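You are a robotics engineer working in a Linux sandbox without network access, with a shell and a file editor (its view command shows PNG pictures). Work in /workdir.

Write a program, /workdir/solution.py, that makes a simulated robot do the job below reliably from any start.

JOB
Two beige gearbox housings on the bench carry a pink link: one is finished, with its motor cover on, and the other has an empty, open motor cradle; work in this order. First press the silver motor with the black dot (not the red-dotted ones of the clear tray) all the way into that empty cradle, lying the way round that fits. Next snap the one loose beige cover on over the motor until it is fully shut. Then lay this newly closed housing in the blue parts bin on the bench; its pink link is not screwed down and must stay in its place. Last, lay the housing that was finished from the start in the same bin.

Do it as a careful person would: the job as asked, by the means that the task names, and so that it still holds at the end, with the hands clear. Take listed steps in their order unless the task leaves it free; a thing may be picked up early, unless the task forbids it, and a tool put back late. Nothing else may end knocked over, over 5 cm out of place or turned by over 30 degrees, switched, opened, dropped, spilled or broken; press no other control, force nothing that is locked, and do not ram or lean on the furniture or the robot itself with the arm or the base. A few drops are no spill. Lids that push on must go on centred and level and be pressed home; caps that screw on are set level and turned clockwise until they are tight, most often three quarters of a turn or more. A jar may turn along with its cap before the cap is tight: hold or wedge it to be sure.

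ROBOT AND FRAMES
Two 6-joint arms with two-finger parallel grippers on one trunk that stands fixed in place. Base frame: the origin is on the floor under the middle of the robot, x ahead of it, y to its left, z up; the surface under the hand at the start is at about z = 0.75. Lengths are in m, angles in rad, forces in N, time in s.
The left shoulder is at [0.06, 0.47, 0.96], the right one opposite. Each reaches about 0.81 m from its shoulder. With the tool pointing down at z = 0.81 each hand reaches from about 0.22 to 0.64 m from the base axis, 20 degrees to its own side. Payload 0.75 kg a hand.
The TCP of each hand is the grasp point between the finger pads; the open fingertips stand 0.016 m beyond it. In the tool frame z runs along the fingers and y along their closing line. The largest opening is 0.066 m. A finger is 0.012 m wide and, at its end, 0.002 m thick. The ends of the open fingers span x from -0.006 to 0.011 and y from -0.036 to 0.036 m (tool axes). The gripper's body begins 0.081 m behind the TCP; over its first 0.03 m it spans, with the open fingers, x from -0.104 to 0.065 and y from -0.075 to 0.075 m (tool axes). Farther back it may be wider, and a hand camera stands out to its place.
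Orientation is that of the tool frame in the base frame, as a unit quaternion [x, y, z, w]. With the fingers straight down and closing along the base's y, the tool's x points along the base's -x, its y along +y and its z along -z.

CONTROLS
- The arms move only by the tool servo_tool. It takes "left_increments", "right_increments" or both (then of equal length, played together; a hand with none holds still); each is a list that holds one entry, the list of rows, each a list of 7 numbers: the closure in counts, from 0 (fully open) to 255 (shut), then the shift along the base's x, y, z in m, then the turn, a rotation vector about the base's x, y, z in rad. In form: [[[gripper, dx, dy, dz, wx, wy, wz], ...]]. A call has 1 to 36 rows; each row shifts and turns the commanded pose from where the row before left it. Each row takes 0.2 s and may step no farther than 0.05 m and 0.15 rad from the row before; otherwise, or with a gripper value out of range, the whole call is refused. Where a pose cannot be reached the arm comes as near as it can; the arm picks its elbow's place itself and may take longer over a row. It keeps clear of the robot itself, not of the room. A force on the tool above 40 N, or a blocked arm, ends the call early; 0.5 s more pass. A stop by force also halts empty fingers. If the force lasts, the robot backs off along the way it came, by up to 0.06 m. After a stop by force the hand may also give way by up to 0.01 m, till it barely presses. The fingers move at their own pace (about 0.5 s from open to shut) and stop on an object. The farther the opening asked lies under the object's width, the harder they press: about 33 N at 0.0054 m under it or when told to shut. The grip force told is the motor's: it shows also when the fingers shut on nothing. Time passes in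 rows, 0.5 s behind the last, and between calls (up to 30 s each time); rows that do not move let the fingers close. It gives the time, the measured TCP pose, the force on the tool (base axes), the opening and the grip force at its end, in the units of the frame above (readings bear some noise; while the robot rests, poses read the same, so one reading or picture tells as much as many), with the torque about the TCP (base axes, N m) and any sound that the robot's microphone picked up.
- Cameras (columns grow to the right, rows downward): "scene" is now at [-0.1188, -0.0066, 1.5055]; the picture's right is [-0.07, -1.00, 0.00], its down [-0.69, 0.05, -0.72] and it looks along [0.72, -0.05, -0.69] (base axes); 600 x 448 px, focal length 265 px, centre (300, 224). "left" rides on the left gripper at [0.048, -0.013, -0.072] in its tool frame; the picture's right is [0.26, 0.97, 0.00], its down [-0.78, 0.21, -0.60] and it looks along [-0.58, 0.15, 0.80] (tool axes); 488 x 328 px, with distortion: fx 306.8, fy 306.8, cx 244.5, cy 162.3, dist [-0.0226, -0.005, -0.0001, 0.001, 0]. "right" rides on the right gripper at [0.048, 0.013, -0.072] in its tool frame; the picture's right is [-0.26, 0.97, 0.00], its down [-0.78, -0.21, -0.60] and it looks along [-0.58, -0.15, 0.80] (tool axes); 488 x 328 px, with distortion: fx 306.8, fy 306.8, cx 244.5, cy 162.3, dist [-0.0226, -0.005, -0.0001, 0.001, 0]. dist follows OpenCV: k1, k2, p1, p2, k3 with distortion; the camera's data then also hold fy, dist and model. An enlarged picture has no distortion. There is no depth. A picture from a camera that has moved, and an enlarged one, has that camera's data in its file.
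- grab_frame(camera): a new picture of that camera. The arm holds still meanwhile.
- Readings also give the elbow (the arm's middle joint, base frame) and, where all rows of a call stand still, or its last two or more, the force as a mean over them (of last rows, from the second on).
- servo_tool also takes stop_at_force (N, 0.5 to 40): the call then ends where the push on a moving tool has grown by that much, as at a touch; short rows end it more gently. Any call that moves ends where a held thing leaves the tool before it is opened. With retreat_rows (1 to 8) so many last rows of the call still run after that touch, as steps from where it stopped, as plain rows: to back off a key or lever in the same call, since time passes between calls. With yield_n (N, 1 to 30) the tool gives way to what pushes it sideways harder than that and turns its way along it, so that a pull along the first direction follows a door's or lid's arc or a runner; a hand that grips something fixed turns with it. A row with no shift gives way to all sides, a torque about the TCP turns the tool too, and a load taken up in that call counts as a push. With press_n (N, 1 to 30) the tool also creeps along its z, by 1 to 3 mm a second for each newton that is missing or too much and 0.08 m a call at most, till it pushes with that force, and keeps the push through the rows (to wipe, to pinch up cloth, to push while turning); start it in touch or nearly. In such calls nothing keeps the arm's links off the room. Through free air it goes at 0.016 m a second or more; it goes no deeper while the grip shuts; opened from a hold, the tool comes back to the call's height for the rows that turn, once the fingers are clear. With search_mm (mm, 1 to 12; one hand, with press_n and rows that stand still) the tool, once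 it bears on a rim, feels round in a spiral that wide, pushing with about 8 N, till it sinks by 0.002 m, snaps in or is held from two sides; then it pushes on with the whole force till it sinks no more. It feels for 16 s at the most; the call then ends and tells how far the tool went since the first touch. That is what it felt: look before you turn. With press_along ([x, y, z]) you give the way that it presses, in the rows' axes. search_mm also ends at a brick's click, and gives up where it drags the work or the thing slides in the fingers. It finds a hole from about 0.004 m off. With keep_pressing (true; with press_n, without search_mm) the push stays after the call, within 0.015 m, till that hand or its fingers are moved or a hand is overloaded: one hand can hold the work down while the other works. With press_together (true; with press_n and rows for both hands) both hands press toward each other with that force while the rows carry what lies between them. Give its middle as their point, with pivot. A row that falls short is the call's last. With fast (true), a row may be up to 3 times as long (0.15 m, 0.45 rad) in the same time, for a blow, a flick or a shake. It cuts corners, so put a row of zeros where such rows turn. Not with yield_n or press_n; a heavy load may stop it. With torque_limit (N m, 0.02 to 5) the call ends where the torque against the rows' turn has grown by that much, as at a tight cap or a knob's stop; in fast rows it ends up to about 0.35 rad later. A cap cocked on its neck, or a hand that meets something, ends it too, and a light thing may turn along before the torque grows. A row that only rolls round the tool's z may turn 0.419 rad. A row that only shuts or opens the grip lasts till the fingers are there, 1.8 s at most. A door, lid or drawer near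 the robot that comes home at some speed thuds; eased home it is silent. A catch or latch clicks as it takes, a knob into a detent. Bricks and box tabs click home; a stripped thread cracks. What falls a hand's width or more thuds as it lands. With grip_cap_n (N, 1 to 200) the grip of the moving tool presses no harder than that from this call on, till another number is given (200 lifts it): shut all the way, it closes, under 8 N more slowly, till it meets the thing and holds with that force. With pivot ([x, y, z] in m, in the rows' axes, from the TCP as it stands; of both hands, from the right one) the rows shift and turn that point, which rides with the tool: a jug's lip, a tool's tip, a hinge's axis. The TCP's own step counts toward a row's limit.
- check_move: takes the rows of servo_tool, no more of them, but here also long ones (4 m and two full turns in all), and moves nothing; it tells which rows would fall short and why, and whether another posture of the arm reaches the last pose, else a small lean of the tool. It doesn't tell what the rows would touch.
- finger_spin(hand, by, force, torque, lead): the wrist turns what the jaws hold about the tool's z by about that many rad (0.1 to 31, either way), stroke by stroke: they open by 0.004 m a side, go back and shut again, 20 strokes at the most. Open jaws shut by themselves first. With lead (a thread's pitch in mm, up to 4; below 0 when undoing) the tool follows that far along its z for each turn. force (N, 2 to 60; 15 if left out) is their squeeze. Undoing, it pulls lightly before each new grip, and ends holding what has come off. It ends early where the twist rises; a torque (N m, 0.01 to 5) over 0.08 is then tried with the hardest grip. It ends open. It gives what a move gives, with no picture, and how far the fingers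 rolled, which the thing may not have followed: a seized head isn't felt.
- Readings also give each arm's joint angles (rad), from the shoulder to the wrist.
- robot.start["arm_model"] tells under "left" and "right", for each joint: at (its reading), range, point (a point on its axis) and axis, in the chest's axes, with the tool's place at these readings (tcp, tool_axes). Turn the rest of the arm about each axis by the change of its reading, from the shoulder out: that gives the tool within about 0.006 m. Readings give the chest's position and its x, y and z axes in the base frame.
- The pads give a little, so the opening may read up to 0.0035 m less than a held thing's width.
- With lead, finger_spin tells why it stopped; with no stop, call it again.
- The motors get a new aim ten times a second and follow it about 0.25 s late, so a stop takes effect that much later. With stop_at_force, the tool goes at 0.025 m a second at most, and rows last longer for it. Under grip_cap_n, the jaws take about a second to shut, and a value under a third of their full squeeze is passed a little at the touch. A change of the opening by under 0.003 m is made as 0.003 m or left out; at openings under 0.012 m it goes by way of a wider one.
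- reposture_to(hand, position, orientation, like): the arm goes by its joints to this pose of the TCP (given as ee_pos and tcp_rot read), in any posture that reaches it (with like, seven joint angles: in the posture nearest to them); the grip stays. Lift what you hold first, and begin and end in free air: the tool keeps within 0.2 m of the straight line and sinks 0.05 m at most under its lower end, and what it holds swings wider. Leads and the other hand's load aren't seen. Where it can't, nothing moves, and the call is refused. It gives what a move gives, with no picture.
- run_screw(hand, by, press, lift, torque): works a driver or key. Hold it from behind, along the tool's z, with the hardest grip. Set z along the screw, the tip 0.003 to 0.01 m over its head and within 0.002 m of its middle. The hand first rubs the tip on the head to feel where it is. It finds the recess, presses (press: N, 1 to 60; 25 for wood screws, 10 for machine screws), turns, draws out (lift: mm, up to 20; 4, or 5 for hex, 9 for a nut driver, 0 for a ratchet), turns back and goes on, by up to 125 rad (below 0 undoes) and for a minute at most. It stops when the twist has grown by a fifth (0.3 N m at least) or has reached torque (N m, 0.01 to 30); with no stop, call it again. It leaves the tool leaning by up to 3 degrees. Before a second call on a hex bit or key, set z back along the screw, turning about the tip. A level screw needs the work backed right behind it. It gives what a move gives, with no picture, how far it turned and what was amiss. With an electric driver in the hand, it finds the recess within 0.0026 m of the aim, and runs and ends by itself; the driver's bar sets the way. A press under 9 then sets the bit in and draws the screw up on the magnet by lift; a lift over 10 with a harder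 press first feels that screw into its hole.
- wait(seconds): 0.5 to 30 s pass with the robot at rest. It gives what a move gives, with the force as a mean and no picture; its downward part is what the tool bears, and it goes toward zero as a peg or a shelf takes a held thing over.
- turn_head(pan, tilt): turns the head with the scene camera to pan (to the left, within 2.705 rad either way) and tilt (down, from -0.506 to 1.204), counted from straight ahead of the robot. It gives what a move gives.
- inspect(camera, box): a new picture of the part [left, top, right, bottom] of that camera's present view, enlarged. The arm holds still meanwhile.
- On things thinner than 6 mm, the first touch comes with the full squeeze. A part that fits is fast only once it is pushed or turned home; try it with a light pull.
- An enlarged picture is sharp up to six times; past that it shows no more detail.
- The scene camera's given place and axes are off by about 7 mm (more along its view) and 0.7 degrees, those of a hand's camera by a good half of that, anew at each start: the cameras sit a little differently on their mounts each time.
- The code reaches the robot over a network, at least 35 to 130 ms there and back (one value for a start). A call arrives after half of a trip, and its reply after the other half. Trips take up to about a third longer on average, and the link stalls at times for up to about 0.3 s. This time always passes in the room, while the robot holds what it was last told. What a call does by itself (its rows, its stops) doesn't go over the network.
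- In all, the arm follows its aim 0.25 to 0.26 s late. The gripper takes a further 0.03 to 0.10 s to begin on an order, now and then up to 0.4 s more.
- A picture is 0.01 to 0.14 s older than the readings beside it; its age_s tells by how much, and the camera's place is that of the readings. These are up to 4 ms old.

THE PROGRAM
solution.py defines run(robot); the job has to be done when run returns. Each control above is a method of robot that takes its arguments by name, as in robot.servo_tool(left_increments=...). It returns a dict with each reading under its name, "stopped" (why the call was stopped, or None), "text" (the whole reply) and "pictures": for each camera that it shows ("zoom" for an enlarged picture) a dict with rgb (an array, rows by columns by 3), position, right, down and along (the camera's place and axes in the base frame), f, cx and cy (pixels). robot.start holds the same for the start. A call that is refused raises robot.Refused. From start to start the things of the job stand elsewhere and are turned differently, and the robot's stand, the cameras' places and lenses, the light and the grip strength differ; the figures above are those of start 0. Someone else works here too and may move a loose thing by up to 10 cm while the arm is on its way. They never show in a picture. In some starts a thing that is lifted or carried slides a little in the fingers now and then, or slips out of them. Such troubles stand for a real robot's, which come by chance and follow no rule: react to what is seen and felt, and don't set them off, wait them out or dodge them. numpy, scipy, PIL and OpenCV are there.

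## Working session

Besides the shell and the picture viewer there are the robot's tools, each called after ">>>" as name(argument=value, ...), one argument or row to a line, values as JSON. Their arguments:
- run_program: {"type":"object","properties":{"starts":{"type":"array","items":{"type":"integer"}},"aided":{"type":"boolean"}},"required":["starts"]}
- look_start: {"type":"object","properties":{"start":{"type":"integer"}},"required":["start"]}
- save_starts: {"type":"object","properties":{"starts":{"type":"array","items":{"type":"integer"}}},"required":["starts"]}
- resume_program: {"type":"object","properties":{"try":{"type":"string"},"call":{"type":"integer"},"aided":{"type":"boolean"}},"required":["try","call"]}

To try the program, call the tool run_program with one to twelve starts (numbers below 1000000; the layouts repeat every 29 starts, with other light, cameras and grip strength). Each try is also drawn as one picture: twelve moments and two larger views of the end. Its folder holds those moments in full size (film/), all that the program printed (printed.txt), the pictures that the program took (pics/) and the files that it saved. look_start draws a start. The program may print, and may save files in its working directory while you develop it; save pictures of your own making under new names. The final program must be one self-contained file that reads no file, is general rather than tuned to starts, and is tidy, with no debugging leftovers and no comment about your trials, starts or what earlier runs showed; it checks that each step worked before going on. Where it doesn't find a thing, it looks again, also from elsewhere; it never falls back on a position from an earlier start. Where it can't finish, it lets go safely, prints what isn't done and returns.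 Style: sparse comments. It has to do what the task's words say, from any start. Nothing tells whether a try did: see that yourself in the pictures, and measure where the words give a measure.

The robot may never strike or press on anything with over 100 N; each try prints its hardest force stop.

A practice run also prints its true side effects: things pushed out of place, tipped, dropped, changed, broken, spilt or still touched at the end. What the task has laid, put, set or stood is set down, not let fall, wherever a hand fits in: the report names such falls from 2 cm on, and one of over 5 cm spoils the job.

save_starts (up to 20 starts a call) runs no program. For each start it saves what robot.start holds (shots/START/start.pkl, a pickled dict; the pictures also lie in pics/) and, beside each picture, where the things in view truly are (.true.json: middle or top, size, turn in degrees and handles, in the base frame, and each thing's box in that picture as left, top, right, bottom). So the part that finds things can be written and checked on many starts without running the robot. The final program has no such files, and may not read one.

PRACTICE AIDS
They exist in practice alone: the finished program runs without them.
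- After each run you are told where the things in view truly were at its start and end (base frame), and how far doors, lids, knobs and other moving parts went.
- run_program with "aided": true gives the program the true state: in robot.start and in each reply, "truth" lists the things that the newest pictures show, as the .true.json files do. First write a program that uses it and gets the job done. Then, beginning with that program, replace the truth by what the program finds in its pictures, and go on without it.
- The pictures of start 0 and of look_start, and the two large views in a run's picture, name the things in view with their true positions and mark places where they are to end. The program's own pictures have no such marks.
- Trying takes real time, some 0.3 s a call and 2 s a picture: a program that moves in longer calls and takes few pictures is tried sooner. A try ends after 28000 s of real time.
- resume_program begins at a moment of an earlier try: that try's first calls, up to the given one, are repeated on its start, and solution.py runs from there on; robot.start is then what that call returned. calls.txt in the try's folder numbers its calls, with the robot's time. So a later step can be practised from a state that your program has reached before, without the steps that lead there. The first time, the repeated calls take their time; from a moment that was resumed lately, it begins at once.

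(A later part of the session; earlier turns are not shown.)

View /workdir/v/a.png

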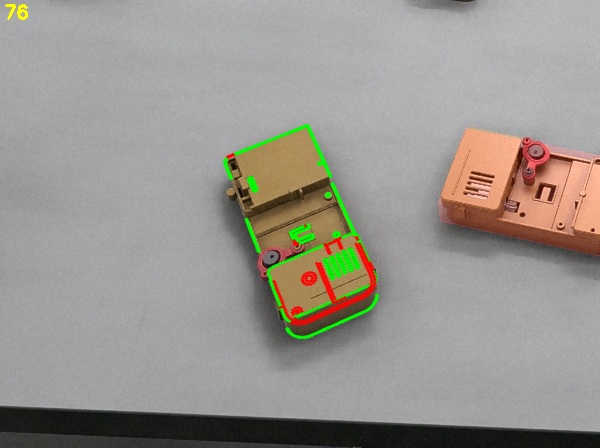

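```bash
cd /workdir && wc -l src/*.py && cat src/g_plan.py src/i_job.py
```

```text
  103 src/a_geom.py
   53 src/b_kin.py
  245 src/c_fit.py
  116 src/d_models.py
  293 src/e_arm.py
   97 src/f_things.py
  106 src/g_plan.py
  211 src/h_survey.py
  229 src/i_job.py
  460 src/j_steps.py
 1913 total


# ---------------------------------------------------------------- choosing arm, grip and way

PLATFORM = Box(np.eye(4), ((-300, 168), (-800, 800), (500, 890)))
LIFTS = (32 * MM, 60 * MM, 95 * MM)


@functools.lru_cache(None)
def hand_points(width):
    half = width / MM / 2
    points = [(e * min(5 + 0.3 * back, 29), s * (half + t * min(2.3 + 0.34 * back, 25.5)), -back)
              for back in range(0, 93, 4) for s in (-1, 1) for e, t in ((-1, 0), (1, 0), (-1, 1), (0, 1), (1, 1))]
    return np.vstack([np.array(points) * MM,
                      box_corners(np.linspace(-40, 20, 6), np.linspace(-75, 75, 13), [-92]),
                      box_corners((-40, 20), (-75, 0, 75), [-120]),
                      box_corners((37, 48, 62), (-25, -8, 8, 25), (-85, -105)),
                      box_corners(np.linspace(-115, -40, 7), (-30, 0, 30), [-110])])


def room(arm, T, width, boxes, load=None, least=0.0):
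    """The arm's leeway at T, and the hand's distance from the given boxes and the robot's body."""
    q = arm.solve(T)
    if leeway(q) < least:
        return -1, 0
    points = hand_points(width)
    gap = PLATFORM.gap(apply(forward(q, arm.side), points)) + 2 * MM
    points = apply(T, points if load is None else np.vstack([points, load]))
    return leeway(q), min([gap] + [box.gap(points) for box in boxes])


def effort(arm, T, width, boxes, above=0.04):
    play, gap = room(arm, T, width, boxes)
    play = min(play, leeway(arm.solve(raised(T, above))) + 0.07)
    if play < 0.1 or gap < 3 * MM:
        return np.inf
    return (max(0, 0.45 - play) / 0.14) ** 2 + (max(0, 12 * MM - gap) / (4 * MM)) ** 2


def ways(A, B):
    """Level ways from one hand pose to another, turning either way round: on the go, first or last."""
    turn = yaw_of(B[:3, :3] @ A[:3, :3].T)
    far = norm((B - A)[:3, 3])
    for turn in (turn, turn - np.copysign(2 * np.pi, turn)):
        unturned = pose(B[:3, 3], rz(-turn) @ B[:3, :3])
        go, spin = far / 0.025, abs(turn) / 0.12
        for legs in ([(1, 1, max(go, spin))], [(0, 1, spin), (1, 1, go)], [(1, 0, go), (1, 1, spin)]):
            marks = [np.zeros(2)]
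            for *end, rows in legs:
                marks += list(np.linspace(marks[-1], end, int(rows) + 2)[1:])
            yield [pose(blend(A, B, s)[:3, 3], rz(turn * r) @ blend(A, unturned, r)[:3, :3]) for s, r in marks]


def carry_path(arm, thing, hold, width, A, B, boxes):
    """Poses that take a held thing from A to above B, as low as what lies on the way allows."""
    bare = inv(hold)
    load, least = apply(bare, thing.skin), min(0.02, leeway(arm.solve(A)) - 0.08)
    for way in ways(A, B):
        joints = np.array([arm.solve(T) for T in way])
        if np.abs(np.diff(joints, axis=0)).max() > 1:
            continue
        lifts, path = [h for h in LIFTS if BENCH + h > (A @ bare)[2, 3] - 0.02 or h == LIFTS[-1]], []
        for T in way:
            while lifts:
                S = raised(T, BENCH + lifts[0] - (T @ bare)[2, 3])
                play, gap = room(arm, S, width, boxes, load, least)
                if play > least and gap > (3 if T is way[0] or not lifts[1:] else 8) * MM:
                    break
                lifts.pop(0)
            if not lifts:
                break
            last = path[-1] if path else A
            rise = S[2, 3] - last[2, 3]
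            if rise > 0.01:
                path += [raised(last, h) for h in np.linspace(0, rise, int(rise / 0.02) + 2)[1:]]
            path.append(S)
        else:
            return path
    return None


class Plan:
    def __init__(self, cost, arm, grip, goal):
        self.cost, self.arm, self.grip, self.goal = cost, arm, grip, goal


def holds(arms, thing, T, boxes):
    """The cost of each arm and grip that can take the thing from T."""
    costs = {(arm, grip): grip.cost + thing.distrust(arm, grip) + effort(arm, T @ grip.G, grip.opening, boxes)
             for arm in arms for grip in thing.grips}
    return {key: cost for key, cost in costs.items() if cost < np.inf}


def direct(thing, T, takes, goals, boxes, on_the_way, above=0.04):
    """The cheapest plan that brings the thing from T to one of an arm's goals in one grip.

    A thing that is to end aslant is best held so that the hand then stands upright."""
    plans = [Plan(cost + effort(arm, goal @ grip.G, grip.release, boxes, above)
                  + 0.3 * norm(arm.solve(goal @ grip.G) - arm.solve(T @ grip.G))
                  + 12 * (tilt_of(goal) > 0.05) * (np.pi - tilt_of(goal @ grip.G)), arm, grip, goal)
             for (arm, grip), cost in takes.items() for goal in goals(arm)]
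    for plan in sorted((p for p in plans if p.cost < np.inf), key=lambda p: p.cost)[:6]:
        G = plan.grip.G
        if carry_path(plan.arm, thing, G, plan.grip.width, T @ G, plan.goal @ G, on_the_way):
            return plan
    return None


# ---------------------------------------------------------------- handling

SLIGHT_TURNS = np.radians(np.arange(-12, 13, 4))


class Hands:
    def __init__(self, robot):
        self.rig = Rig(robot)
        self.scout = Scout(self.rig)
        self.arms = []
        self.motor, self.cover, self.bin = new_motor(), new_cover(), Bin()
        self.fresh = new_housing("housing with the loose link", HOUSING_OPEN)
        self.finished = new_housing("finished housing", HOUSING_SHUT)
        self.loose = [self.bin, self.fresh, self.finished, self.cover, self.motor]
        self.keep_free = []

    def boxes(self, *besides):
        return [box for thing in self.loose if thing not in besides for box in thing.boxes()]

    def load_hull(self, arm):
        return [apply(arm.now() @ inv(arm.hold), box_corners(*arm.load.bounds))] if arm.load else []

    def sight(self, arm, thing, span=5 * MM, view=None):
        """Measures a thing that lies flat, and lets the arm learn from it."""
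        view = view or arm.look(apply(thing.T, thing.model.hull), span)
        view = view.without(self.load_hull(arm))
        firm = (20, 20, 2, 0.02, 0.02, 0.5) if arm in self.arms else (20, 20, 20, 0.2, 0.2, 0.5)
        found = hunt(view, thing.model, thing.T, span, SLIGHT_TURNS if span > 0.01 else [0], firm)
        if found.score < 0.6 and span > 0.02 and thing is not self.bin:
            turned = hunt(view, thing.model, thing.T, span, ALL_ROUND, firm)
            found = turned if turned.score > 0.7 and turned.count > 120 else found
        if found.score < 0.55 or found.count < 20 or not marked_right(view, thing, found.T):
            raise Trouble(f"the {thing.name} is not where it was")
        before = thing.seen.get(arm, thing.charted)
        if apart(found.T, thing.T)[0] > 0.01 and arm in self.arms:
            thing.put(found.T)
            before = None
        level = BENCH + BIN_FLOOR * MM * (thing in self.bin.contents)
        T = arm.learn(found.T, level, before, 0.3 if thing in (self.motor, self.bin) else 1)
        thing.seen[arm], thing.witness = len(arm.sightings) - 1, arm
        middle = pose(thing.model.centre)
        thing.T = pose((T @ middle)[:3, 3], rz(yaw_of(T))) @ inv(middle)
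        return T

    def true_up(self, arm):
        """Looks at a housing from several sides, to learn the arm's offsets."""
        def stands(thing):
            poses = [pose(thing.T[:3, 3] + UP * 0.01, rz(yaw) @ ry(tilt) @ DOWN) @ pose((0.028, 0, -0.06))
                     for yaw in np.radians(np.arange(0, 360, 30)) for tilt in (0, 0.4, -0.25)]
            return [T for T in poses if np.all(np.array(room(arm, T, OPEN, self.boxes())) > (0.2, 0.02))]

        thing = max((self.fresh, self.finished), key=lambda t: len(stands(t)))
        poses = stands(thing)
        if len(poses) < 4:
            return
        marks = np.array([arm.solve(T) for T in poses]) * [1, 1, 1, 1, 1, 0.15]
        chosen = [int(np.argmin(np.linalg.norm(marks - marks.mean(0), axis=1)))]
        while len(chosen) < 4:
            chosen.append(int(np.linalg.norm(marks[:, None] - marks[chosen], axis=2).min(1).argmax()))
        arm.spread(OPEN)
        for k in sorted(chosen, key=lambda k: -marks[k, 5]):
            arm.travel(poses[k])
            with contextlib.suppress(Trouble):
                self.sight(arm, thing, 0.035)
        if len(arm.sightings) < 3:
            raise Trouble(f"the {arm.name} camera does not find the {thing.name}")
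        self.arms.append(arm)

    def use(self, arm):
        for other in self.rig.arms:
            if other is not arm:
                other.park()
        return arm

    def vantage(self, arm, H, width):
        for back in ((20, 0, -45), (10, 0, -45), (0, 0, -45)):
            T = H @ pose(np.array(back) * MM)
            if T[2, 3] > H[2, 3] + 0.03 and np.all(np.array(room(arm, T, width, self.boxes())) > (0.05, 6 * MM)):
                return T
        return raised(H, 0.04)

    def spots(self, thing):
        """Free places on the bench, nearest first."""
        others = self.boxes(thing) + self.keep_free
        spots = [lying(x, y, yaw) for x in (0.29, 0.33, 0.37) for y in np.arange(-0.2, 0.21, 0.05)
                 for yaw in np.radians(np.arange(0, 360, 30))]
        for S in sorted(spots, key=lambda S: apart(S, thing.T) @ np.array([1, 0.03])):
            skin = apply(S, thing.skin)
            if min(box.gap(skin) for box in others) > 0.025 and self.scout.chart.bare(skin, 0.02, thing.boxes()):
                yield S

    def detour(self, thing, takes, worth):
        """The best plan that brings a thing to a free spot; worth gives the cost of going on from there."""
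        boxes, best, tried = self.boxes(thing), None, 0
        for S in self.spots(thing):
            plan = direct(thing, thing.T, takes, lambda arm: [S], boxes, boxes)
            if plan and (best is None or plan.cost < best.cost):
                plan.cost += worth(S) + 10 * apart(S, thing.T)[0]
                if plan.cost < (best.cost if best else np.inf):
                    best = plan
            tried += best is not None
            if tried > 60 or best and best.cost < 2:
                break
        return best

    def route(self, thing, goals, onto=None):
        """A plan for the next leg: straight to a goal, or by way of a free spot for a better grip."""
        boxes, there = self.boxes(thing), self.boxes(thing, onto)
        above = 0.04 if onto else LIFTS[-1]
        takes = holds(self.arms, thing, thing.T, boxes)

        def onward(S, takes=None):
            takes = holds(self.arms, thing, S, boxes) if takes is None else takes
            return direct(thing, S, {k: c for k, c in takes.items() if not k[1].makeshift}, goals, there, boxes, above)

        plan = onward(thing.T, takes)
        if plan is None or plan.cost > 9:
            other = self.detour(thing, takes, lambda S: getattr(onward(S), "cost", np.inf))
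            if other and (plan is None or other.cost + 5 < plan.cost):
                return other, False
        return plan, True

    def locate(self):
        missing = self.scout.survey(self.loose)
        if missing:
            raise Trouble(f"the {missing[0].name} is not to be seen")

    def take(self, thing, planner):
        """Picks the thing up as the planner says, planning anew whenever it is seen to lie otherwise."""
        for _ in range(4):
            plan, last = planner()
            if plan is None:
                raise Trouble(f"there is no way to move the {thing.name}")
            arm, grip, planned = self.use(plan.arm), plan.grip, thing.T
            arm.spread(grip.opening)
            arm.travel(self.vantage(arm, thing.T @ grip.G, grip.opening))
            self.sight(arm, thing, 0.03)
            shift, turn = apart(planned, thing.T)
            if shift < 0.008 and turn < 0.1 and effort(arm, thing.T @ grip.G, grip.opening, self.boxes(thing)) < np.inf:
                break
        else:
            raise Trouble(f"the {thing.name} does not stay in reach")
        thing.spurned.append((arm, grip))
        over = (thing.bounds[2][1] + 4) * MM - grip.G[2, 3]
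        arm.move(raised(thing.T @ grip.G, over), within=1.5 * MM)
        self.sight(arm, thing)
        arm.settle(raised(thing.T @ grip.G, over), 1.2 * MM)
        arm.move(thing.T @ grip.G, pace=0.012, within=0.8 * MM)
        arm.grasp(thing, grip)
        thing.spurned.pop()
        return plan, last

    def feel(self, arm, view=None):
        """Measures how the held thing sits in the fingers."""
        thing, here = arm.load, arm.now()
        T = here @ inv(arm.hold)
        view = view or arm.look(apply(T, thing.model.hull))
        firm = (5, 5, 3, 0.1, 0.05, 0.05)
        found = fit([view], thing.model, T, firm=firm)
        if found.score < 0.7:
            across = T[:3, :3].T @ here[:3, 1]
            starts = [T @ pose(arm.hold[:3, 3] + d * np.cross(across, UP) - UP * h, rot(a * across)) @ pose(-arm.hold[:3, 3])
                      for d in (-0.004, 0, 0.004) for h in (0, 0.003) for a in (-0.3, -0.12, 0, 0.12, 0.3)]
            if thing is self.motor:
                starts += [T @ pose(MOTOR.centre, ry(roll)) @ pose(-MOTOR.centre) for roll in (-0.3, -0.15, 0.15, 0.3)]
            found = max([found, fit([view], thing.model.unsigned(), T, firm=firm)]
                        + [fit([view], thing.model, S, (4, 2.5, 1.5, 0.9, 0.6, 0.5), firm) for S in starts], key=lambda f: f.score)
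        if found.score < 0.45:
            raise Trouble(f"the {thing.name} does not sit right in the fingers")
        arm.hold = inv(found.T) @ here

    def carry(self, arm, goal):
        thing = arm.load
        path = carry_path(arm, thing, arm.hold, arm.grip.width, arm.now(), goal @ arm.hold, self.boxes(thing))
        if path is None:
            raise Trouble(f"there is no clear way for the {thing.name}")
        arm.follow(path)
        arm.settle(path[-1], np.array([4, 4, 10]) * MM)

    def lay(self, arm, goal, stow=False):
        thing, up = arm.load, arm.now()[2, 3]
        H = goal @ arm.hold
        arm.move(shifted(H, UP * (up - H[2, 3])), within=np.array([2, 2, 8]) * MM)
        arm.move(raised(H, 8 * MM), pace=0.018, within=1.2 * MM)
        arm.move(raised(H, -1.5 * MM), pace=0.005, free=False)
        thing.put(goal)
        self.loose = [other for other in self.loose if other is not thing]
        if stow:
            self.bin.contents[thing] = inv(self.bin.T) @ goal
        else:
            self.loose.append(thing)
        arm.let_go(arm.grip.release)
        arm.move(shifted(H, UP * (up - H[2, 3])), pace=0.02)

    def set_down(self, arm):
        thing, boxes = arm.load, self.boxes(arm.load)
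        for S in itertools.chain([levelled(thing.T)] * (thing in self.loose), self.spots(thing)):
            H = S @ arm.hold
            if effort(arm, H, arm.grip.release, boxes) < 8 and carry_path(arm, thing, arm.hold, arm.grip.width, arm.now(), H, boxes):
                self.carry(arm, S)
                return self.lay(arm, S)
        raise Trouble(f"there is no place to put the {thing.name} down")

    def improve(self, thing, worth):
        """Moves a thing to a free spot if going on from there costs clearly less."""
        def planner():
            return self.detour(thing, holds(self.arms, thing, thing.T, self.boxes(thing)), worth), False

        cost = worth(thing.T)
        plan = planner()[0] if cost > 3 else None
        if plan and worth(plan.goal) + 2 < cost:
            self.leg(*self.take(thing, planner))

    def leg(self, plan, last):
        self.carry(plan.arm, plan.goal)
        if not last:
            self.feel(plan.arm)
            self.lay(plan.arm, plan.goal)

    def bring(self, thing, planner):
        """Leaves the thing hanging in a hand above its goal."""
        for _ in range(4):
            plan, last = self.take(thing, planner)
            self.leg(plan, last)
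            if last:
                return plan.arm, plan.goal
        raise Trouble(f"the {thing.name} does not get to its place")
```

```bash
cd /workdir && cat src/j_steps.py && cat dv/plan.py dv/plan2.py
```

```text
# ---------------------------------------------------------------- the job

RIM, INNER_WALL = 13.4 * MM, 24.4 * MM
RIB_TOP, TUCKED, BARELY_TUCKED = 9.4 * MM, 6 * MM, 7.3 * MM
DIP, PUSH = 0.14, 13 * MM
NEAREST = 0.23


def dip_side(arm, T):
    """The end of the cradle that is nearer the shoulder."""
    return np.sign((shoulder(arm.side) - T[:3, 3]) @ T[:3, 1])


def gate(side, T, across=0, turn=0):
    """Where the motor enters the cradle of a housing at T, with one end dipped."""
    return T @ MOTOR_SEAT @ pose((across, 0, RIB_TOP), rz(turn) @ rx(-DIP * side))


def ends(off):
    """The heights of the lower and the higher end of a part at this pose relative to its seat."""
    return off[2, 3] + np.array([-12, 12]) * MM * abs(off[2, 1])


def ready(off, side):
    """Whether the motor's dipped end lies within the cradle and its other end is clear of the ribs."""
    low, high = ends(off)
    return low < RIB_TOP + 0.5 * MM and high > RIB_TOP - 0.3 * MM and side * off[1, 3] < -1 * MM


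def tucking(off, side, across):
    """Shifts, along the housing's axes, that bring the dipped end to its ribs, push on, go down and level the motor.

    The push is in line with the housing's middle, so that the housing does not turn."""
    heading = np.array([-0.24, 0.97, 0]) if side > 0 else np.array([0.33, -0.94, 0])
    ahead, top = np.array([0, side, 0]), min(RIB_TOP - 0.2 * MM, off[2, 3])
    marks = [off[:3, 3], np.array([across, 0.5 * side * MM, top])]
    marks.append(marks[-1] + 3.5 * MM * heading)
    marks.append(marks[-1] + 1.5 * MM * ahead + UP * (RIB_TOP - 2.4 * MM - top))
    marks.append(marks[-1] + 2.5 * MM * (ahead + heading) + UP * (TUCKED - marks[-1][2]))
    return np.vstack([np.linspace(A, B, int(norm((B - A) * (1, 1, 2.5)) / (1.2 * MM)) + 2)[1:]
                      for A, B in zip(marks, marks[1:])]) - marks[0]


def engaged(off):
    """Whether a part at this pose relative to its seat lies between its guides."""
    return np.all(np.abs(off[:2, 3]) < 1.5 * MM) and off[2, 3] < 7.1 * MM and tilt_of(off) < 0.11 and abs(yaw_of(off)) < 0.035


def tucked(off):
    """Whether the held motor is far enough between the cradle's guides to slide home when it is let go."""
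    x, y, z = np.abs(off[:3, 3]) / MM
    return z < (7.1 if x < 1.5 else 6.8) and x < 2.2 and y < 1.5 and abs(off[2, 1]) < 0.115 and abs(yaw_of(off)) < 0.035


def fingertips(arm, H):
    half = arm.sense("width") / MM / 2 + 2.3
    return apply(H, box_corners((-5, 5), (-half, half), [0]))


def uphill(T):
    """A small shift towards the higher end of a part that lies aslant."""
    return levelled(T)[:3, 1] * np.clip(0.04 * T[2, 1], -4 * MM, 4 * MM)


def slots(side, turns):
    """Places for a housing across one half of the bin's floor, in the bin's frame."""
    return [pose(np.array([u, v * side, BIN_FLOOR]) * MM, rz(turn * np.pi / 2))
            for turn in turns for u, v in ((-4, 35), (0, 35), (4, 35), (0, 38))]


class Job(Hands):
    def __init__(self, robot):
        super().__init__(robot)
        self.bin_home = None

    def prepare(self):
        for arm in self.rig.arms:
            if arm.mount is None:
                arm.calibrate()
        if any(thing.T is None for thing in self.loose):
            self.locate()
        for arm in self.rig.arms:
            if arm not in self.arms:
                self.true_up(self.use(arm))

    # ------------------------------------------------------------ motor and cover

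    def entries(self, part, arm, T, pushes=2):
        """Where the part goes onto a housing at T. For the motor, the housing needs room to be pushed along."""
        if part is self.cover:
            return [T @ part.seat]
        side = dip_side(arm, T)
        S = shifted(T, pushes * PUSH * side * T[:3, 1])
        gap = min(box.gap(apply(S, self.fresh.skin)) for box in self.boxes(self.fresh, self.motor))
        in_view = S[0, 3] > NEAREST and (S @ MOTOR_SEAT)[0, 3] > NEAREST - 0.01
        return [gate(side, T)] if in_view and gap > 2 * MM else []

    def awkwardness(self, T):
        """How hard it is to fit the parts that are still loose to the housing at T."""
        boxes = self.boxes(self.fresh, self.motor, self.cover)
        return max(min([cost for arm in self.arms for S in self.entries(part, arm, T)
                        for (_, grip), cost in holds([arm], part, S, boxes).items() if not grip.makeshift], default=np.inf)
                   for part in (self.motor, self.cover) if part in self.loose)

    def gauge(self, arm, span=8 * MM):
        """The held part's pose relative to its seat, by sight."""
        view = arm.look(apply(arm.now() @ inv(arm.hold), arm.load.model.hull), 22 * MM)
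        self.feel(arm, view)
        self.fresh.put(self.fresh.T)
        return inv(self.sight(arm, self.fresh, span, view) @ arm.load.seat) @ arm.now() @ inv(arm.hold)

    def line_up(self, arm, wanted, within):
        """Brings the held part to a pose relative to its seat, to within so many mm along the housing's axes."""
        within = np.array(within) * MM
        for _ in range(8):
            off = self.gauge(arm)
            miss = inv(wanted) @ off
            if np.all(np.abs(miss[:3, 3]) < 1.3 * within) and norm(rotvec(miss)) < 0.025:
                return off
            goal = arm.now() @ inv(arm.hold) @ inv(miss) @ arm.hold
            if leeway(arm.solve(goal)) < -0.02:
                raise Trouble(f"the {arm.load.name} sits in the fingers so that its seat is out of reach")
            if miss[2, 3] > 6 * MM or norm(rotvec(miss)) > 0.04:
                arm.move(raised(goal, 1.5 * MM), pace=0.01)
            arm.settle(goal, within[[1, 0, 2]])
        raise Trouble(f"the {arm.load.name} does not come over its seat")

    def draw_out(self, arm):
        """Lifts the held part off the housing. If the housing comes along, it lowers both again and returns False."""
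        H, T = arm.now(), self.fresh.T
        arm.move(raised(H, 8 * MM), pace=0.004, free=False)
        arm.settle(raised(H, 8 * MM), np.array([5, 5, 2]) * MM)
        view = arm.look(apply(T @ arm.load.seat, arm.load.model.hull), 30 * MM).without(self.load_hull(arm))
        found = max((search(view, self.fresh.model, S, 8 * MM, [0], (20, 20, 3, 0.1, 0.1, 0.5))
                     for S in (T, arm.now() @ inv(H) @ T)), key=lambda f: f.score)
        if found.score < 0.5 or (found.T @ arm.load.seat - T @ arm.load.seat)[2, 3] < 3.5 * MM:
            return True
        arm.move(H, pace=0.004, free=False)
        return False

    def tuck_motor(self, arm):
        """The motor's dipped end pushes the housing along by the cradle's ribs, while its other end sinks past the ribs opposite.

        Each new go allows for the sideways drift and the turn seen in the last."""
        side = dip_side(arm, self.fresh.T)
        across, turn = (0.8 * MM, -0.008) if side > 0 else (-0.7 * MM, 0.012)
        for _ in range(8):
            T, sinking = self.fresh.T, arm.sinking()
            if not self.entries(self.motor, arm, T, 1):
                raise Trouble("the housing has no room to slide")
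            drift = T[:3, 0] * (sinking @ T[:3, 0])
            hover = arm.swung(gate(side, T, across, turn) @ arm.hold, -4 * MM * side * T[:3, 1])
            hover = shifted(hover, -(5 * sinking + 2.5 * drift) * MM)
            off = self.line_up(arm, inv(T @ MOTOR_SEAT) @ hover @ inv(arm.hold), (0.9, 0.9, 1.2))
            if fingertips(arm, MOTOR_SEAT @ pose(UP * BARELY_TUCKED, rx(-DIP / 2 * side)) @ arm.hold)[:, 2].min() < RIM + 0.3 * MM:
                raise Trouble("the motor sits too deep in the fingers")
            arm.sink(off[2, 3] - RIB_TOP)
            off = self.gauge(arm)
            if ready(off, side):
                arm.sweep(tucking(off, side, across) @ self.fresh.T[:3, :3].T)
                self.fresh.put(shifted(self.fresh.T, (arm.now() @ inv(arm.hold) - self.fresh.T @ MOTOR_SEAT)[:3, 3] * (1, 1, 0)))
                off = self.gauge(arm, 0.012)
                across = np.clip(across - 0.3 * off[0, 3], -2 * MM, 2 * MM)
                turn = np.clip(turn - 0.3 * yaw_of(off), -0.02, 0.02)
            if tucked(off) or not self.draw_out(arm):
                return
        raise Trouble("the motor does not go between the cradle's ribs")

    def poise_cover(self, arm):
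        self.line_up(arm, pose(np.array([0, -0.4, 7]) * MM), (0.5, 0.45, 1))
        self.fresh.model = HOUSING_BASE

    def leave(self, arm):
        """Lets the part go over its seat. Fingers that would open against the housing's wall first rise over it."""
        part, grip, H = arm.load, arm.grip, inv(self.fresh.T) @ arm.now()
        tips, height = fingertips(arm, H), (inv(part.seat) @ H @ inv(arm.hold))[2, 3]
        within_wall = np.abs(tips[:, 0]).max() < INNER_WALL + 0.6 * MM
        rise = min(RIM + 1.1 * MM - tips[:, 2].min(), BARELY_TUCKED - height) if within_wall else 0
        for _ in range(4):
            if rise > 0.4 * MM:
                arm.settle(raised(arm.now(), rise), np.array([1.2, 1.2, 0.3]) * MM)
            part.put(arm.now() @ inv(arm.hold))
            arm.let_go(grip.release)
            if arm.sense("width") > grip.release - 0.65 * MM:
                break
            arm.grasp(part, grip)
            rise = 1.2 * MM
        else:
            raise Trouble("the fingers are caught in the housing")
        self.loose = [thing for thing in self.loose if thing is not part]
        arm.move(raised(arm.now(), 0.022), pace=0.01)

    def examine(self, part):
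        """Stands a hand over the seat, ready to push, and measures how the part lies on it."""
        S, boxes = self.fresh.T @ part.seat, self.boxes(self.fresh)
        arm, push = min(itertools.product(self.arms, part.pushes), key=lambda way: (
            2 * way[1].cost + effort(way[0], S @ way[1].G, 0.06, boxes) + norm(way[0].solve(S @ way[1].G) - way[0].joints())))
        self.use(arm).spread(0.06)
        arm.travel(self.vantage(arm, S @ push.G, 0.06))
        hull = apply(part.T, part.model.hull)
        view = arm.look(apply(S, part.model.hull), 35 * MM)
        self.fresh.put(self.fresh.T)
        S = self.sight(arm, self.fresh, 0.012, view.without([hull], 2 * MM)) @ part.seat
        found = max((fit([view], part.model, S @ pose(UP * h * MM, rx(a)), (4, 2.5, 1.5, 0.9, 0.6, 0.5), (10, 10, 10, 0.2, 0.2, 0.2))
                     for h in (0, 3, 6, 9) for a in (0, 0.2, -0.2)), key=lambda f: f.score)
        if found.score < 0.5:
            self.loose.append(part)
            raise Trouble(f"the {part.name} is not on the housing")
        part.put(found.T)
        return arm, push, inv(S) @ found.T

    def press(self, arm, part, push, most):
        """Pushes, nearer the part's higher end, harder step by step till it has snapped in and bears a firm push."""
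        H = shifted(self.fresh.T @ part.seat @ push.G, uphill(part.T))
        top = max(0, (part.T @ push.G - H)[2, 3]) + 9 * MM * abs(part.T[2, 1])
        arm.spread(push.width)
        arm.move(raised(H, top + 6 * MM), within=1 * MM)
        arm.move(raised(H, top + 1 * MM), pace=0.004, free=False)
        for force in range(0, 24, 3):
            arm.bear_on(H, force)
            if arm.sense("mean force")[2] > (14 if self.rig.snapped else most):
                break
        arm.move(raised(H, 0.02), pace=0.008, free=False)

    def retake(self, arm, part):
        """Lifts a part that lies askew off the housing and puts it on the bench."""
        boxes = self.boxes(self.fresh)
        grip = min(part.grips, key=lambda g: g.cost + 50 * g.makeshift + effort(arm, part.T @ g.G, g.release, boxes)
                   + 2 * norm(arm.solve(part.T @ g.G) - arm.joints()))
        H = shifted(part.T @ grip.G, uphill(part.T))
        H[2, 3] = max(H[2, 3], BENCH + 15.5 * MM)
        arm.spread(grip.release + 3 * MM)
        arm.move(raised(H, 0.016), within=0.6 * MM)
        arm.move(H, pace=0.005, free=False)
        arm.grasp(part, grip)
        if not self.draw_out(arm):
            return self.leave(arm)
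        arm.move(raised(H, 0.025), pace=0.008)
        self.feel(arm)
        self.set_down(arm)

    def mount(self, part, enter):
        presses = 0
        for _ in range(9):
            if part in self.loose:
                self.fresh.model = HOUSING_OPEN
                self.improve(self.fresh, self.awkwardness)
                arm, _ = self.bring(part, lambda: self.route(part, lambda arm: self.entries(part, arm, self.fresh.T), self.fresh))
                self.rig.snapped, presses = False, 0
                self.gauge(arm, 0.025)
                enter(arm)
                self.leave(arm)
            arm, push, off = self.examine(part)
            flush = off[2, 3] < 1.3 * MM and norm(rotvec(off)) < 0.05
            if presses > 0 and flush and self.rig.snapped or presses > 1 and (flush or self.rig.snapped):
                self.rig.snapped = False
                return
            if self.rig.snapped or engaged(off) and presses < 2:
                self.press(arm, part, push, 22 + 5 * presses)
                presses += 1
            else:
                self.retake(arm, part)
        raise Trouble(f"the {part.name} does not snap in")

    def seat_motor(self):
        self.mount(self.motor, self.tuck_motor)

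    def snap_cover(self):
        self.mount(self.cover, self.poise_cover)
        self.fresh.model = HOUSING_SHUT

    # ------------------------------------------------------------ the bin

    def berths(self, housing):
        """Free places in the bin. The loose link points to the wall, away from the fingers that bring the second housing."""
        places = slots(1, [1]) + slots(-1, [-1]) if housing is self.fresh else slots(1, (1, -1)) + slots(-1, (1, -1))
        taken = self.bin.boxes(np.eye(4))
        return [S for S in places if min(box.gap(apply(S, housing.skin)) for box in taken) > 4 * MM]

    def slide_bin(self, goal):
        """Slides the bin along the bench by its near wall."""
        def planner():
            boxes = self.boxes(self.bin)
            plans = [Plan(cost + effort(arm, goal @ grip.G, grip.release, boxes), arm, grip, goal)
                     for (arm, grip), cost in holds(self.arms, self.bin, self.bin.T, boxes).items()
                     if self.bin.T[0, :3] @ grip.G[:3, 3] < -0.05]
            return min((p for p in plans if p.cost < np.inf), key=lambda p: p.cost, default=None), True

        known = self.bin.T
        arm = self.take(self.bin, planner)[0].arm
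        if self.bin_home is None:
            self.bin_home, goal = levelled(self.bin.T), shifted(levelled(self.bin.T), (goal - known)[:3, 3])
        H = goal @ arm.hold
        H[2, 3] = arm.now()[2, 3]
        arm.move(H, pace=0.009, free=False)
        self.bin.put(levelled(arm.now() @ inv(arm.hold)))
        arm.let_go(arm.grip.release)
        arm.move(raised(H, 0.04), pace=0.015)
        self.sight(arm, self.bin, 0.02)
        if apart(self.bin.T, goal)[0] > 0.015:
            raise Trouble("the bin has not come along")

    def fetch_bin(self):
        """Draws the bin nearer where the hands would not reach well into it, and clears its way first."""
        housings = [housing for housing in (self.fresh, self.finished) if housing in self.loose]
        sides = [side for side in (1, -1) if all(side * place[1, 3] < 0 for place in self.bin.contents.values())]

        def swept(B):
            return [Box(blend(self.bin.T, B, t), self.bin.bounds) for t in np.linspace(0, 1, 4)]

        def hindrance(housing, S, B):
            if min(box.gap(apply(S, housing.skin)) for box in swept(B)) < 0.015:
                return np.inf
            return min(holds(self.arms, housing, S, self.bin.boxes(B) + self.boxes(housing, self.bin)).values(), default=np.inf)

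        def cost(pull):
            B = shifted(self.bin.T, (-pull, 0, 0))
            walls = self.bin.boxes(B)
            reach = max((min(grip.cost + effort(arm, B @ S @ grip.G, grip.release, walls, LIFTS[-1])
                             for S in slots(side, [side]) for arm in self.arms for grip in self.fresh.grips) for side in sides), default=0)
            return 1.5 * reach + 25 * pull + (6 if self.bin_home is not None else 2) * (pull > 0) \
                + sum(min(hindrance(housing, housing.T, B), 4) for housing in housings)

        def onward(housing, S):
            boxes, places = self.bin.boxes(goal) + self.boxes(housing, self.bin), [goal @ P for P in self.berths(housing)]
            plan = direct(housing, S, holds(self.arms, housing, S, boxes), lambda arm: places, boxes, boxes, LIFTS[-1])
            return hindrance(housing, S, goal) + (plan.cost if plan else 20)

        goal = shifted(self.bin.T, (-min(np.arange(0, 0.2, 0.015), key=cost), 0, 0))
        if apart(goal, self.bin.T)[0] < 0.01:
            return
        self.keep_free = swept(goal)
        for housing in housings:
            if hindrance(housing, housing.T, goal) > 6:
                self.improve(housing, functools.partial(onward, housing))
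            if hindrance(housing, housing.T, goal) == np.inf:
                raise Trouble(f"the {housing.name} is in the bin's way")
        self.slide_bin(goal)
        self.keep_free = []

    def stow(self, housing):
        def places(arm):
            return [self.bin.T @ S for S in self.berths(housing)]

        def planner():
            """The arm that is to lay the housing in the bin first measures the bin with its hand empty."""
            plan, last = self.route(housing, places)
            if plan and last and self.bin.witness is not plan.arm:
                self.use(plan.arm).spread(OPEN)
                plan.arm.travel(raised(plan.goal @ plan.grip.G, LIFTS[-1]))
                self.sight(plan.arm, self.bin, 0.03)
                plan, last = self.route(housing, places)
            return plan, last

        if housing in self.loose:
            self.fetch_bin()
            self.bin.witness, before = None, self.scout.glance(self.bin)
            arm, goal = self.bring(housing, planner)
            if apart(before, self.scout.glance(self.bin))[0] > 8 * MM:
                raise Trouble("the bin has been moved")
            self.feel(arm)
            self.lay(arm, goal, stow=True)
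            self.sight(arm, housing, 0.012)
        else:
            self.find_in_bin(housing)
        self.bin.contents[housing] = inv(self.bin.T) @ housing.T

    def find_in_bin(self, housing):
        T = self.bin.T @ self.bin.contents[housing]
        arm, grip = min(itertools.product(self.arms, housing.grips[:2 * len(TILTS)]), key=lambda way: (
            way[1].cost + effort(way[0], raised(T @ way[1].G, LIFTS[-1]), OPEN, self.boxes(), 0)))
        self.use(arm).spread(OPEN)
        arm.travel(raised(T @ grip.G, LIFTS[-1]))
        housing.put(T)
        self.sight(arm, housing, 0.04)

    def stow_fresh(self):
        if self.fresh in self.loose:
            self.locate()
        self.stow(self.fresh)

    def stow_finished(self):
        self.stow(self.finished)

    def return_bin(self):
        if self.bin_home is not None and apart(self.bin.T, self.bin_home)[0] > 0.012:
            self.slide_bin(self.bin_home)
        for arm in self.rig.arms:
            arm.park()

    # ------------------------------------------------------------ mishaps

    def free_hands(self):
        for arm in self.rig.arms:
            thing = arm.load
            if thing and (arm, arm.grip) not in thing.spurned:
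                thing.spurned.append((arm, arm.grip))
            if thing and thing is not self.bin and arm.filled():
                if isinstance(thing, Part) and apart(arm.now(), self.fresh.T @ thing.seat)[0] < 0.018 and not self.draw_out(arm):
                    self.leave(arm)
                    continue
                arm.move(raised(arm.now(), 0.015), pace=0.008, free=False)
                self.set_down(arm)
            elif arm.closure == 255:
                if thing:
                    thing.put(levelled(arm.now() @ inv(arm.hold)))
                arm.let_go(arm.grip.release)

    def recover(self):
        """Empties the hands and finds the things again. What is not on the bench is looked for where it was going."""
        self.keep_free = []
        self.free_hands()
        for housing in [housing for housing in self.bin.contents if housing.witness is None]:
            del self.bin.contents[housing]
            self.loose.append(housing)
        missing = self.scout.survey(self.loose)
        for thing in [thing for thing in self.loose if thing is not self.bin and thing.T is not None]:
            if isinstance(thing, Part):
                if thing in missing and self.fresh.T is not None:
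                    self.loose.remove(thing)
            elif self.bin.T is not None and self.bin.covers(thing.T):
                self.loose.remove(thing)
                self.bin.contents[thing] = inv(self.bin.T) @ raised(levelled(thing.T), BIN_FLOOR * MM)
                thing.witness = None

    def manage(self, step, tries=10):
        for attempt in range(tries):
            try:
                if attempt:
                    self.recover()
                step()
                return True
            except Trouble as trouble:
                print(trouble)
        return False

    def give_up(self):
        if not self.manage(self.free_hands, 2):
            for arm in self.rig.arms:
                self.manage(arm.lower_and_open, 1)
        if not self.manage(self.return_bin, 3):
            for arm in self.rig.arms:
                self.manage(arm.park, 1)


def run(robot):
    job = Job(robot)
    steps = [(job.prepare, "find the parts"),
             (job.seat_motor, "press the motor into the cradle"),
             (job.snap_cover, "snap the cover on"),
             (job.stow_fresh, "lay the newly closed housing in the bin"),
             (job.stow_finished, "lay the finished housing in the bin"),
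             (job.return_bin, "put the bin back and draw the hands away")]
    while steps and job.manage(steps[0][0]):
        steps.pop(0)
    if steps:
        job.give_up()
        print("Not done:", "; ".join(what for _, what in steps))
import sys; sys.path.insert(0,'/workdir')
from dev import *
exec(open('/workdir/dv/lay.py').read())
class R: pass
def mock(s):
    st=pickle.load(open(f'/workdir/shots/{s}/start.pkl','rb')); r=R(); r.start=st
    job=Job(r); job.arms=list(job.rig.arms); d=layout(s)
    def H(k): x,y,a=xyy(d[k]); return lying(x,y,a)@pose((-0.003,0,0))
    job.fresh.put(H('housing with a loose link')); job.finished.put(H('closed motor housing'))
    job.bin.put(lying(*xyy(d['pin bin']))); job.motor.put(lying(*xyy(d['black-dotted motor']))); job.cover.put(lying(*xyy(d['motor cover'])))
    class C:
        def bare(self,*a): return True
    job.scout.chart=C()
    return job
def slots(B,v,turns): return [B@pose(np.array([u,35*v,BIN_FLOOR])*MM,rz(t*np.pi/2)) for t in turns for u in (-4,0,4)]
if __name__=='__main__':
  for s in range(29):
    job=mock(s); out=[]
    for pull in (0,0.03,0.06,0.09,0.12,0.15):
        B=shifted(job.bin.T,(-pull,0,0)); bx=job.bin.boxes(B); o=[]
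        for v in (1,-1):
            for arm in job.arms:
                o.append(min([c for S in slots(B,v,[v]) for c in [g.cost+effort(arm,S@g.G,g.release,bx,LIFTS[-1]) for g in job.fresh.grips]]))
        out.append('%2.0f %2.0f/%2.0f %2.0f'%tuple(np.minimum(o,99)))
    near=[c for (a,g),c in holds(job.arms,job.bin,job.bin.T,[]).items() if (job.bin.T[:3,:3]@g.G[:3,3])[0]<-0.06]
    print('%2d'%s,'%.0f %4.0f %4.0f'%(*job.bin.T[:2,3]*1e3,np.degrees(yaw_of(job.bin.T))),' | '.join(out),' wall %.1f'%min(near+[99]))
exec(open('/workdir/dv/plan.py').read().split("if __name__")[0])
def ps(T): return '(%.0f %.0f %.0f)'%(*T[:2,3]*1e3,np.degrees(yaw_of(T)))
for s in (map(int,sys.argv[1:]) if sys.argv[1:] else range(29)):
    job=mock(s); job.loose=[job.bin,job.fresh,job.finished]; out=[]; t0=time.time()
    job.scout.survey=lambda *a:[]
    def take(thing,planner):
        p,last=planner()
        if p is None: raise Trouble('no way '+thing.name)
        out.append('%s:%s %.1f t%.0f%s'%(thing.name[:3],p.arm.name[0],p.cost,np.degrees(np.arcsin(p.grip.G[2,0])),'' if last else ps(p.goal))); job.cur=thing; return p,last
    job.take=take
    def leg(p,last): job.cur.put(p.goal)
    job.leg=leg
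    def slide(goal): out.append('pull %.0f'%(apart(goal,job.bin.T)[0]*1e3)); job.bin_home=job.bin.T; job.bin.put(goal)
    job.slide_bin=slide
    try:
        for h in (job.fresh,job.finished):
            job.fetch_bin()
            a,g=job.bring(h,lambda:job.route(h,lambda arm:[job.bin.T@S for S in job.berths(h)])); job.loose.remove(h); job.bin.contents[h]=inv(job.bin.T)@g
    except Trouble as e: out.append('!!! '+str(e))
    print(s,' | '.join(out),'%.0fs'%(time.time()-t0),flush=True)
```

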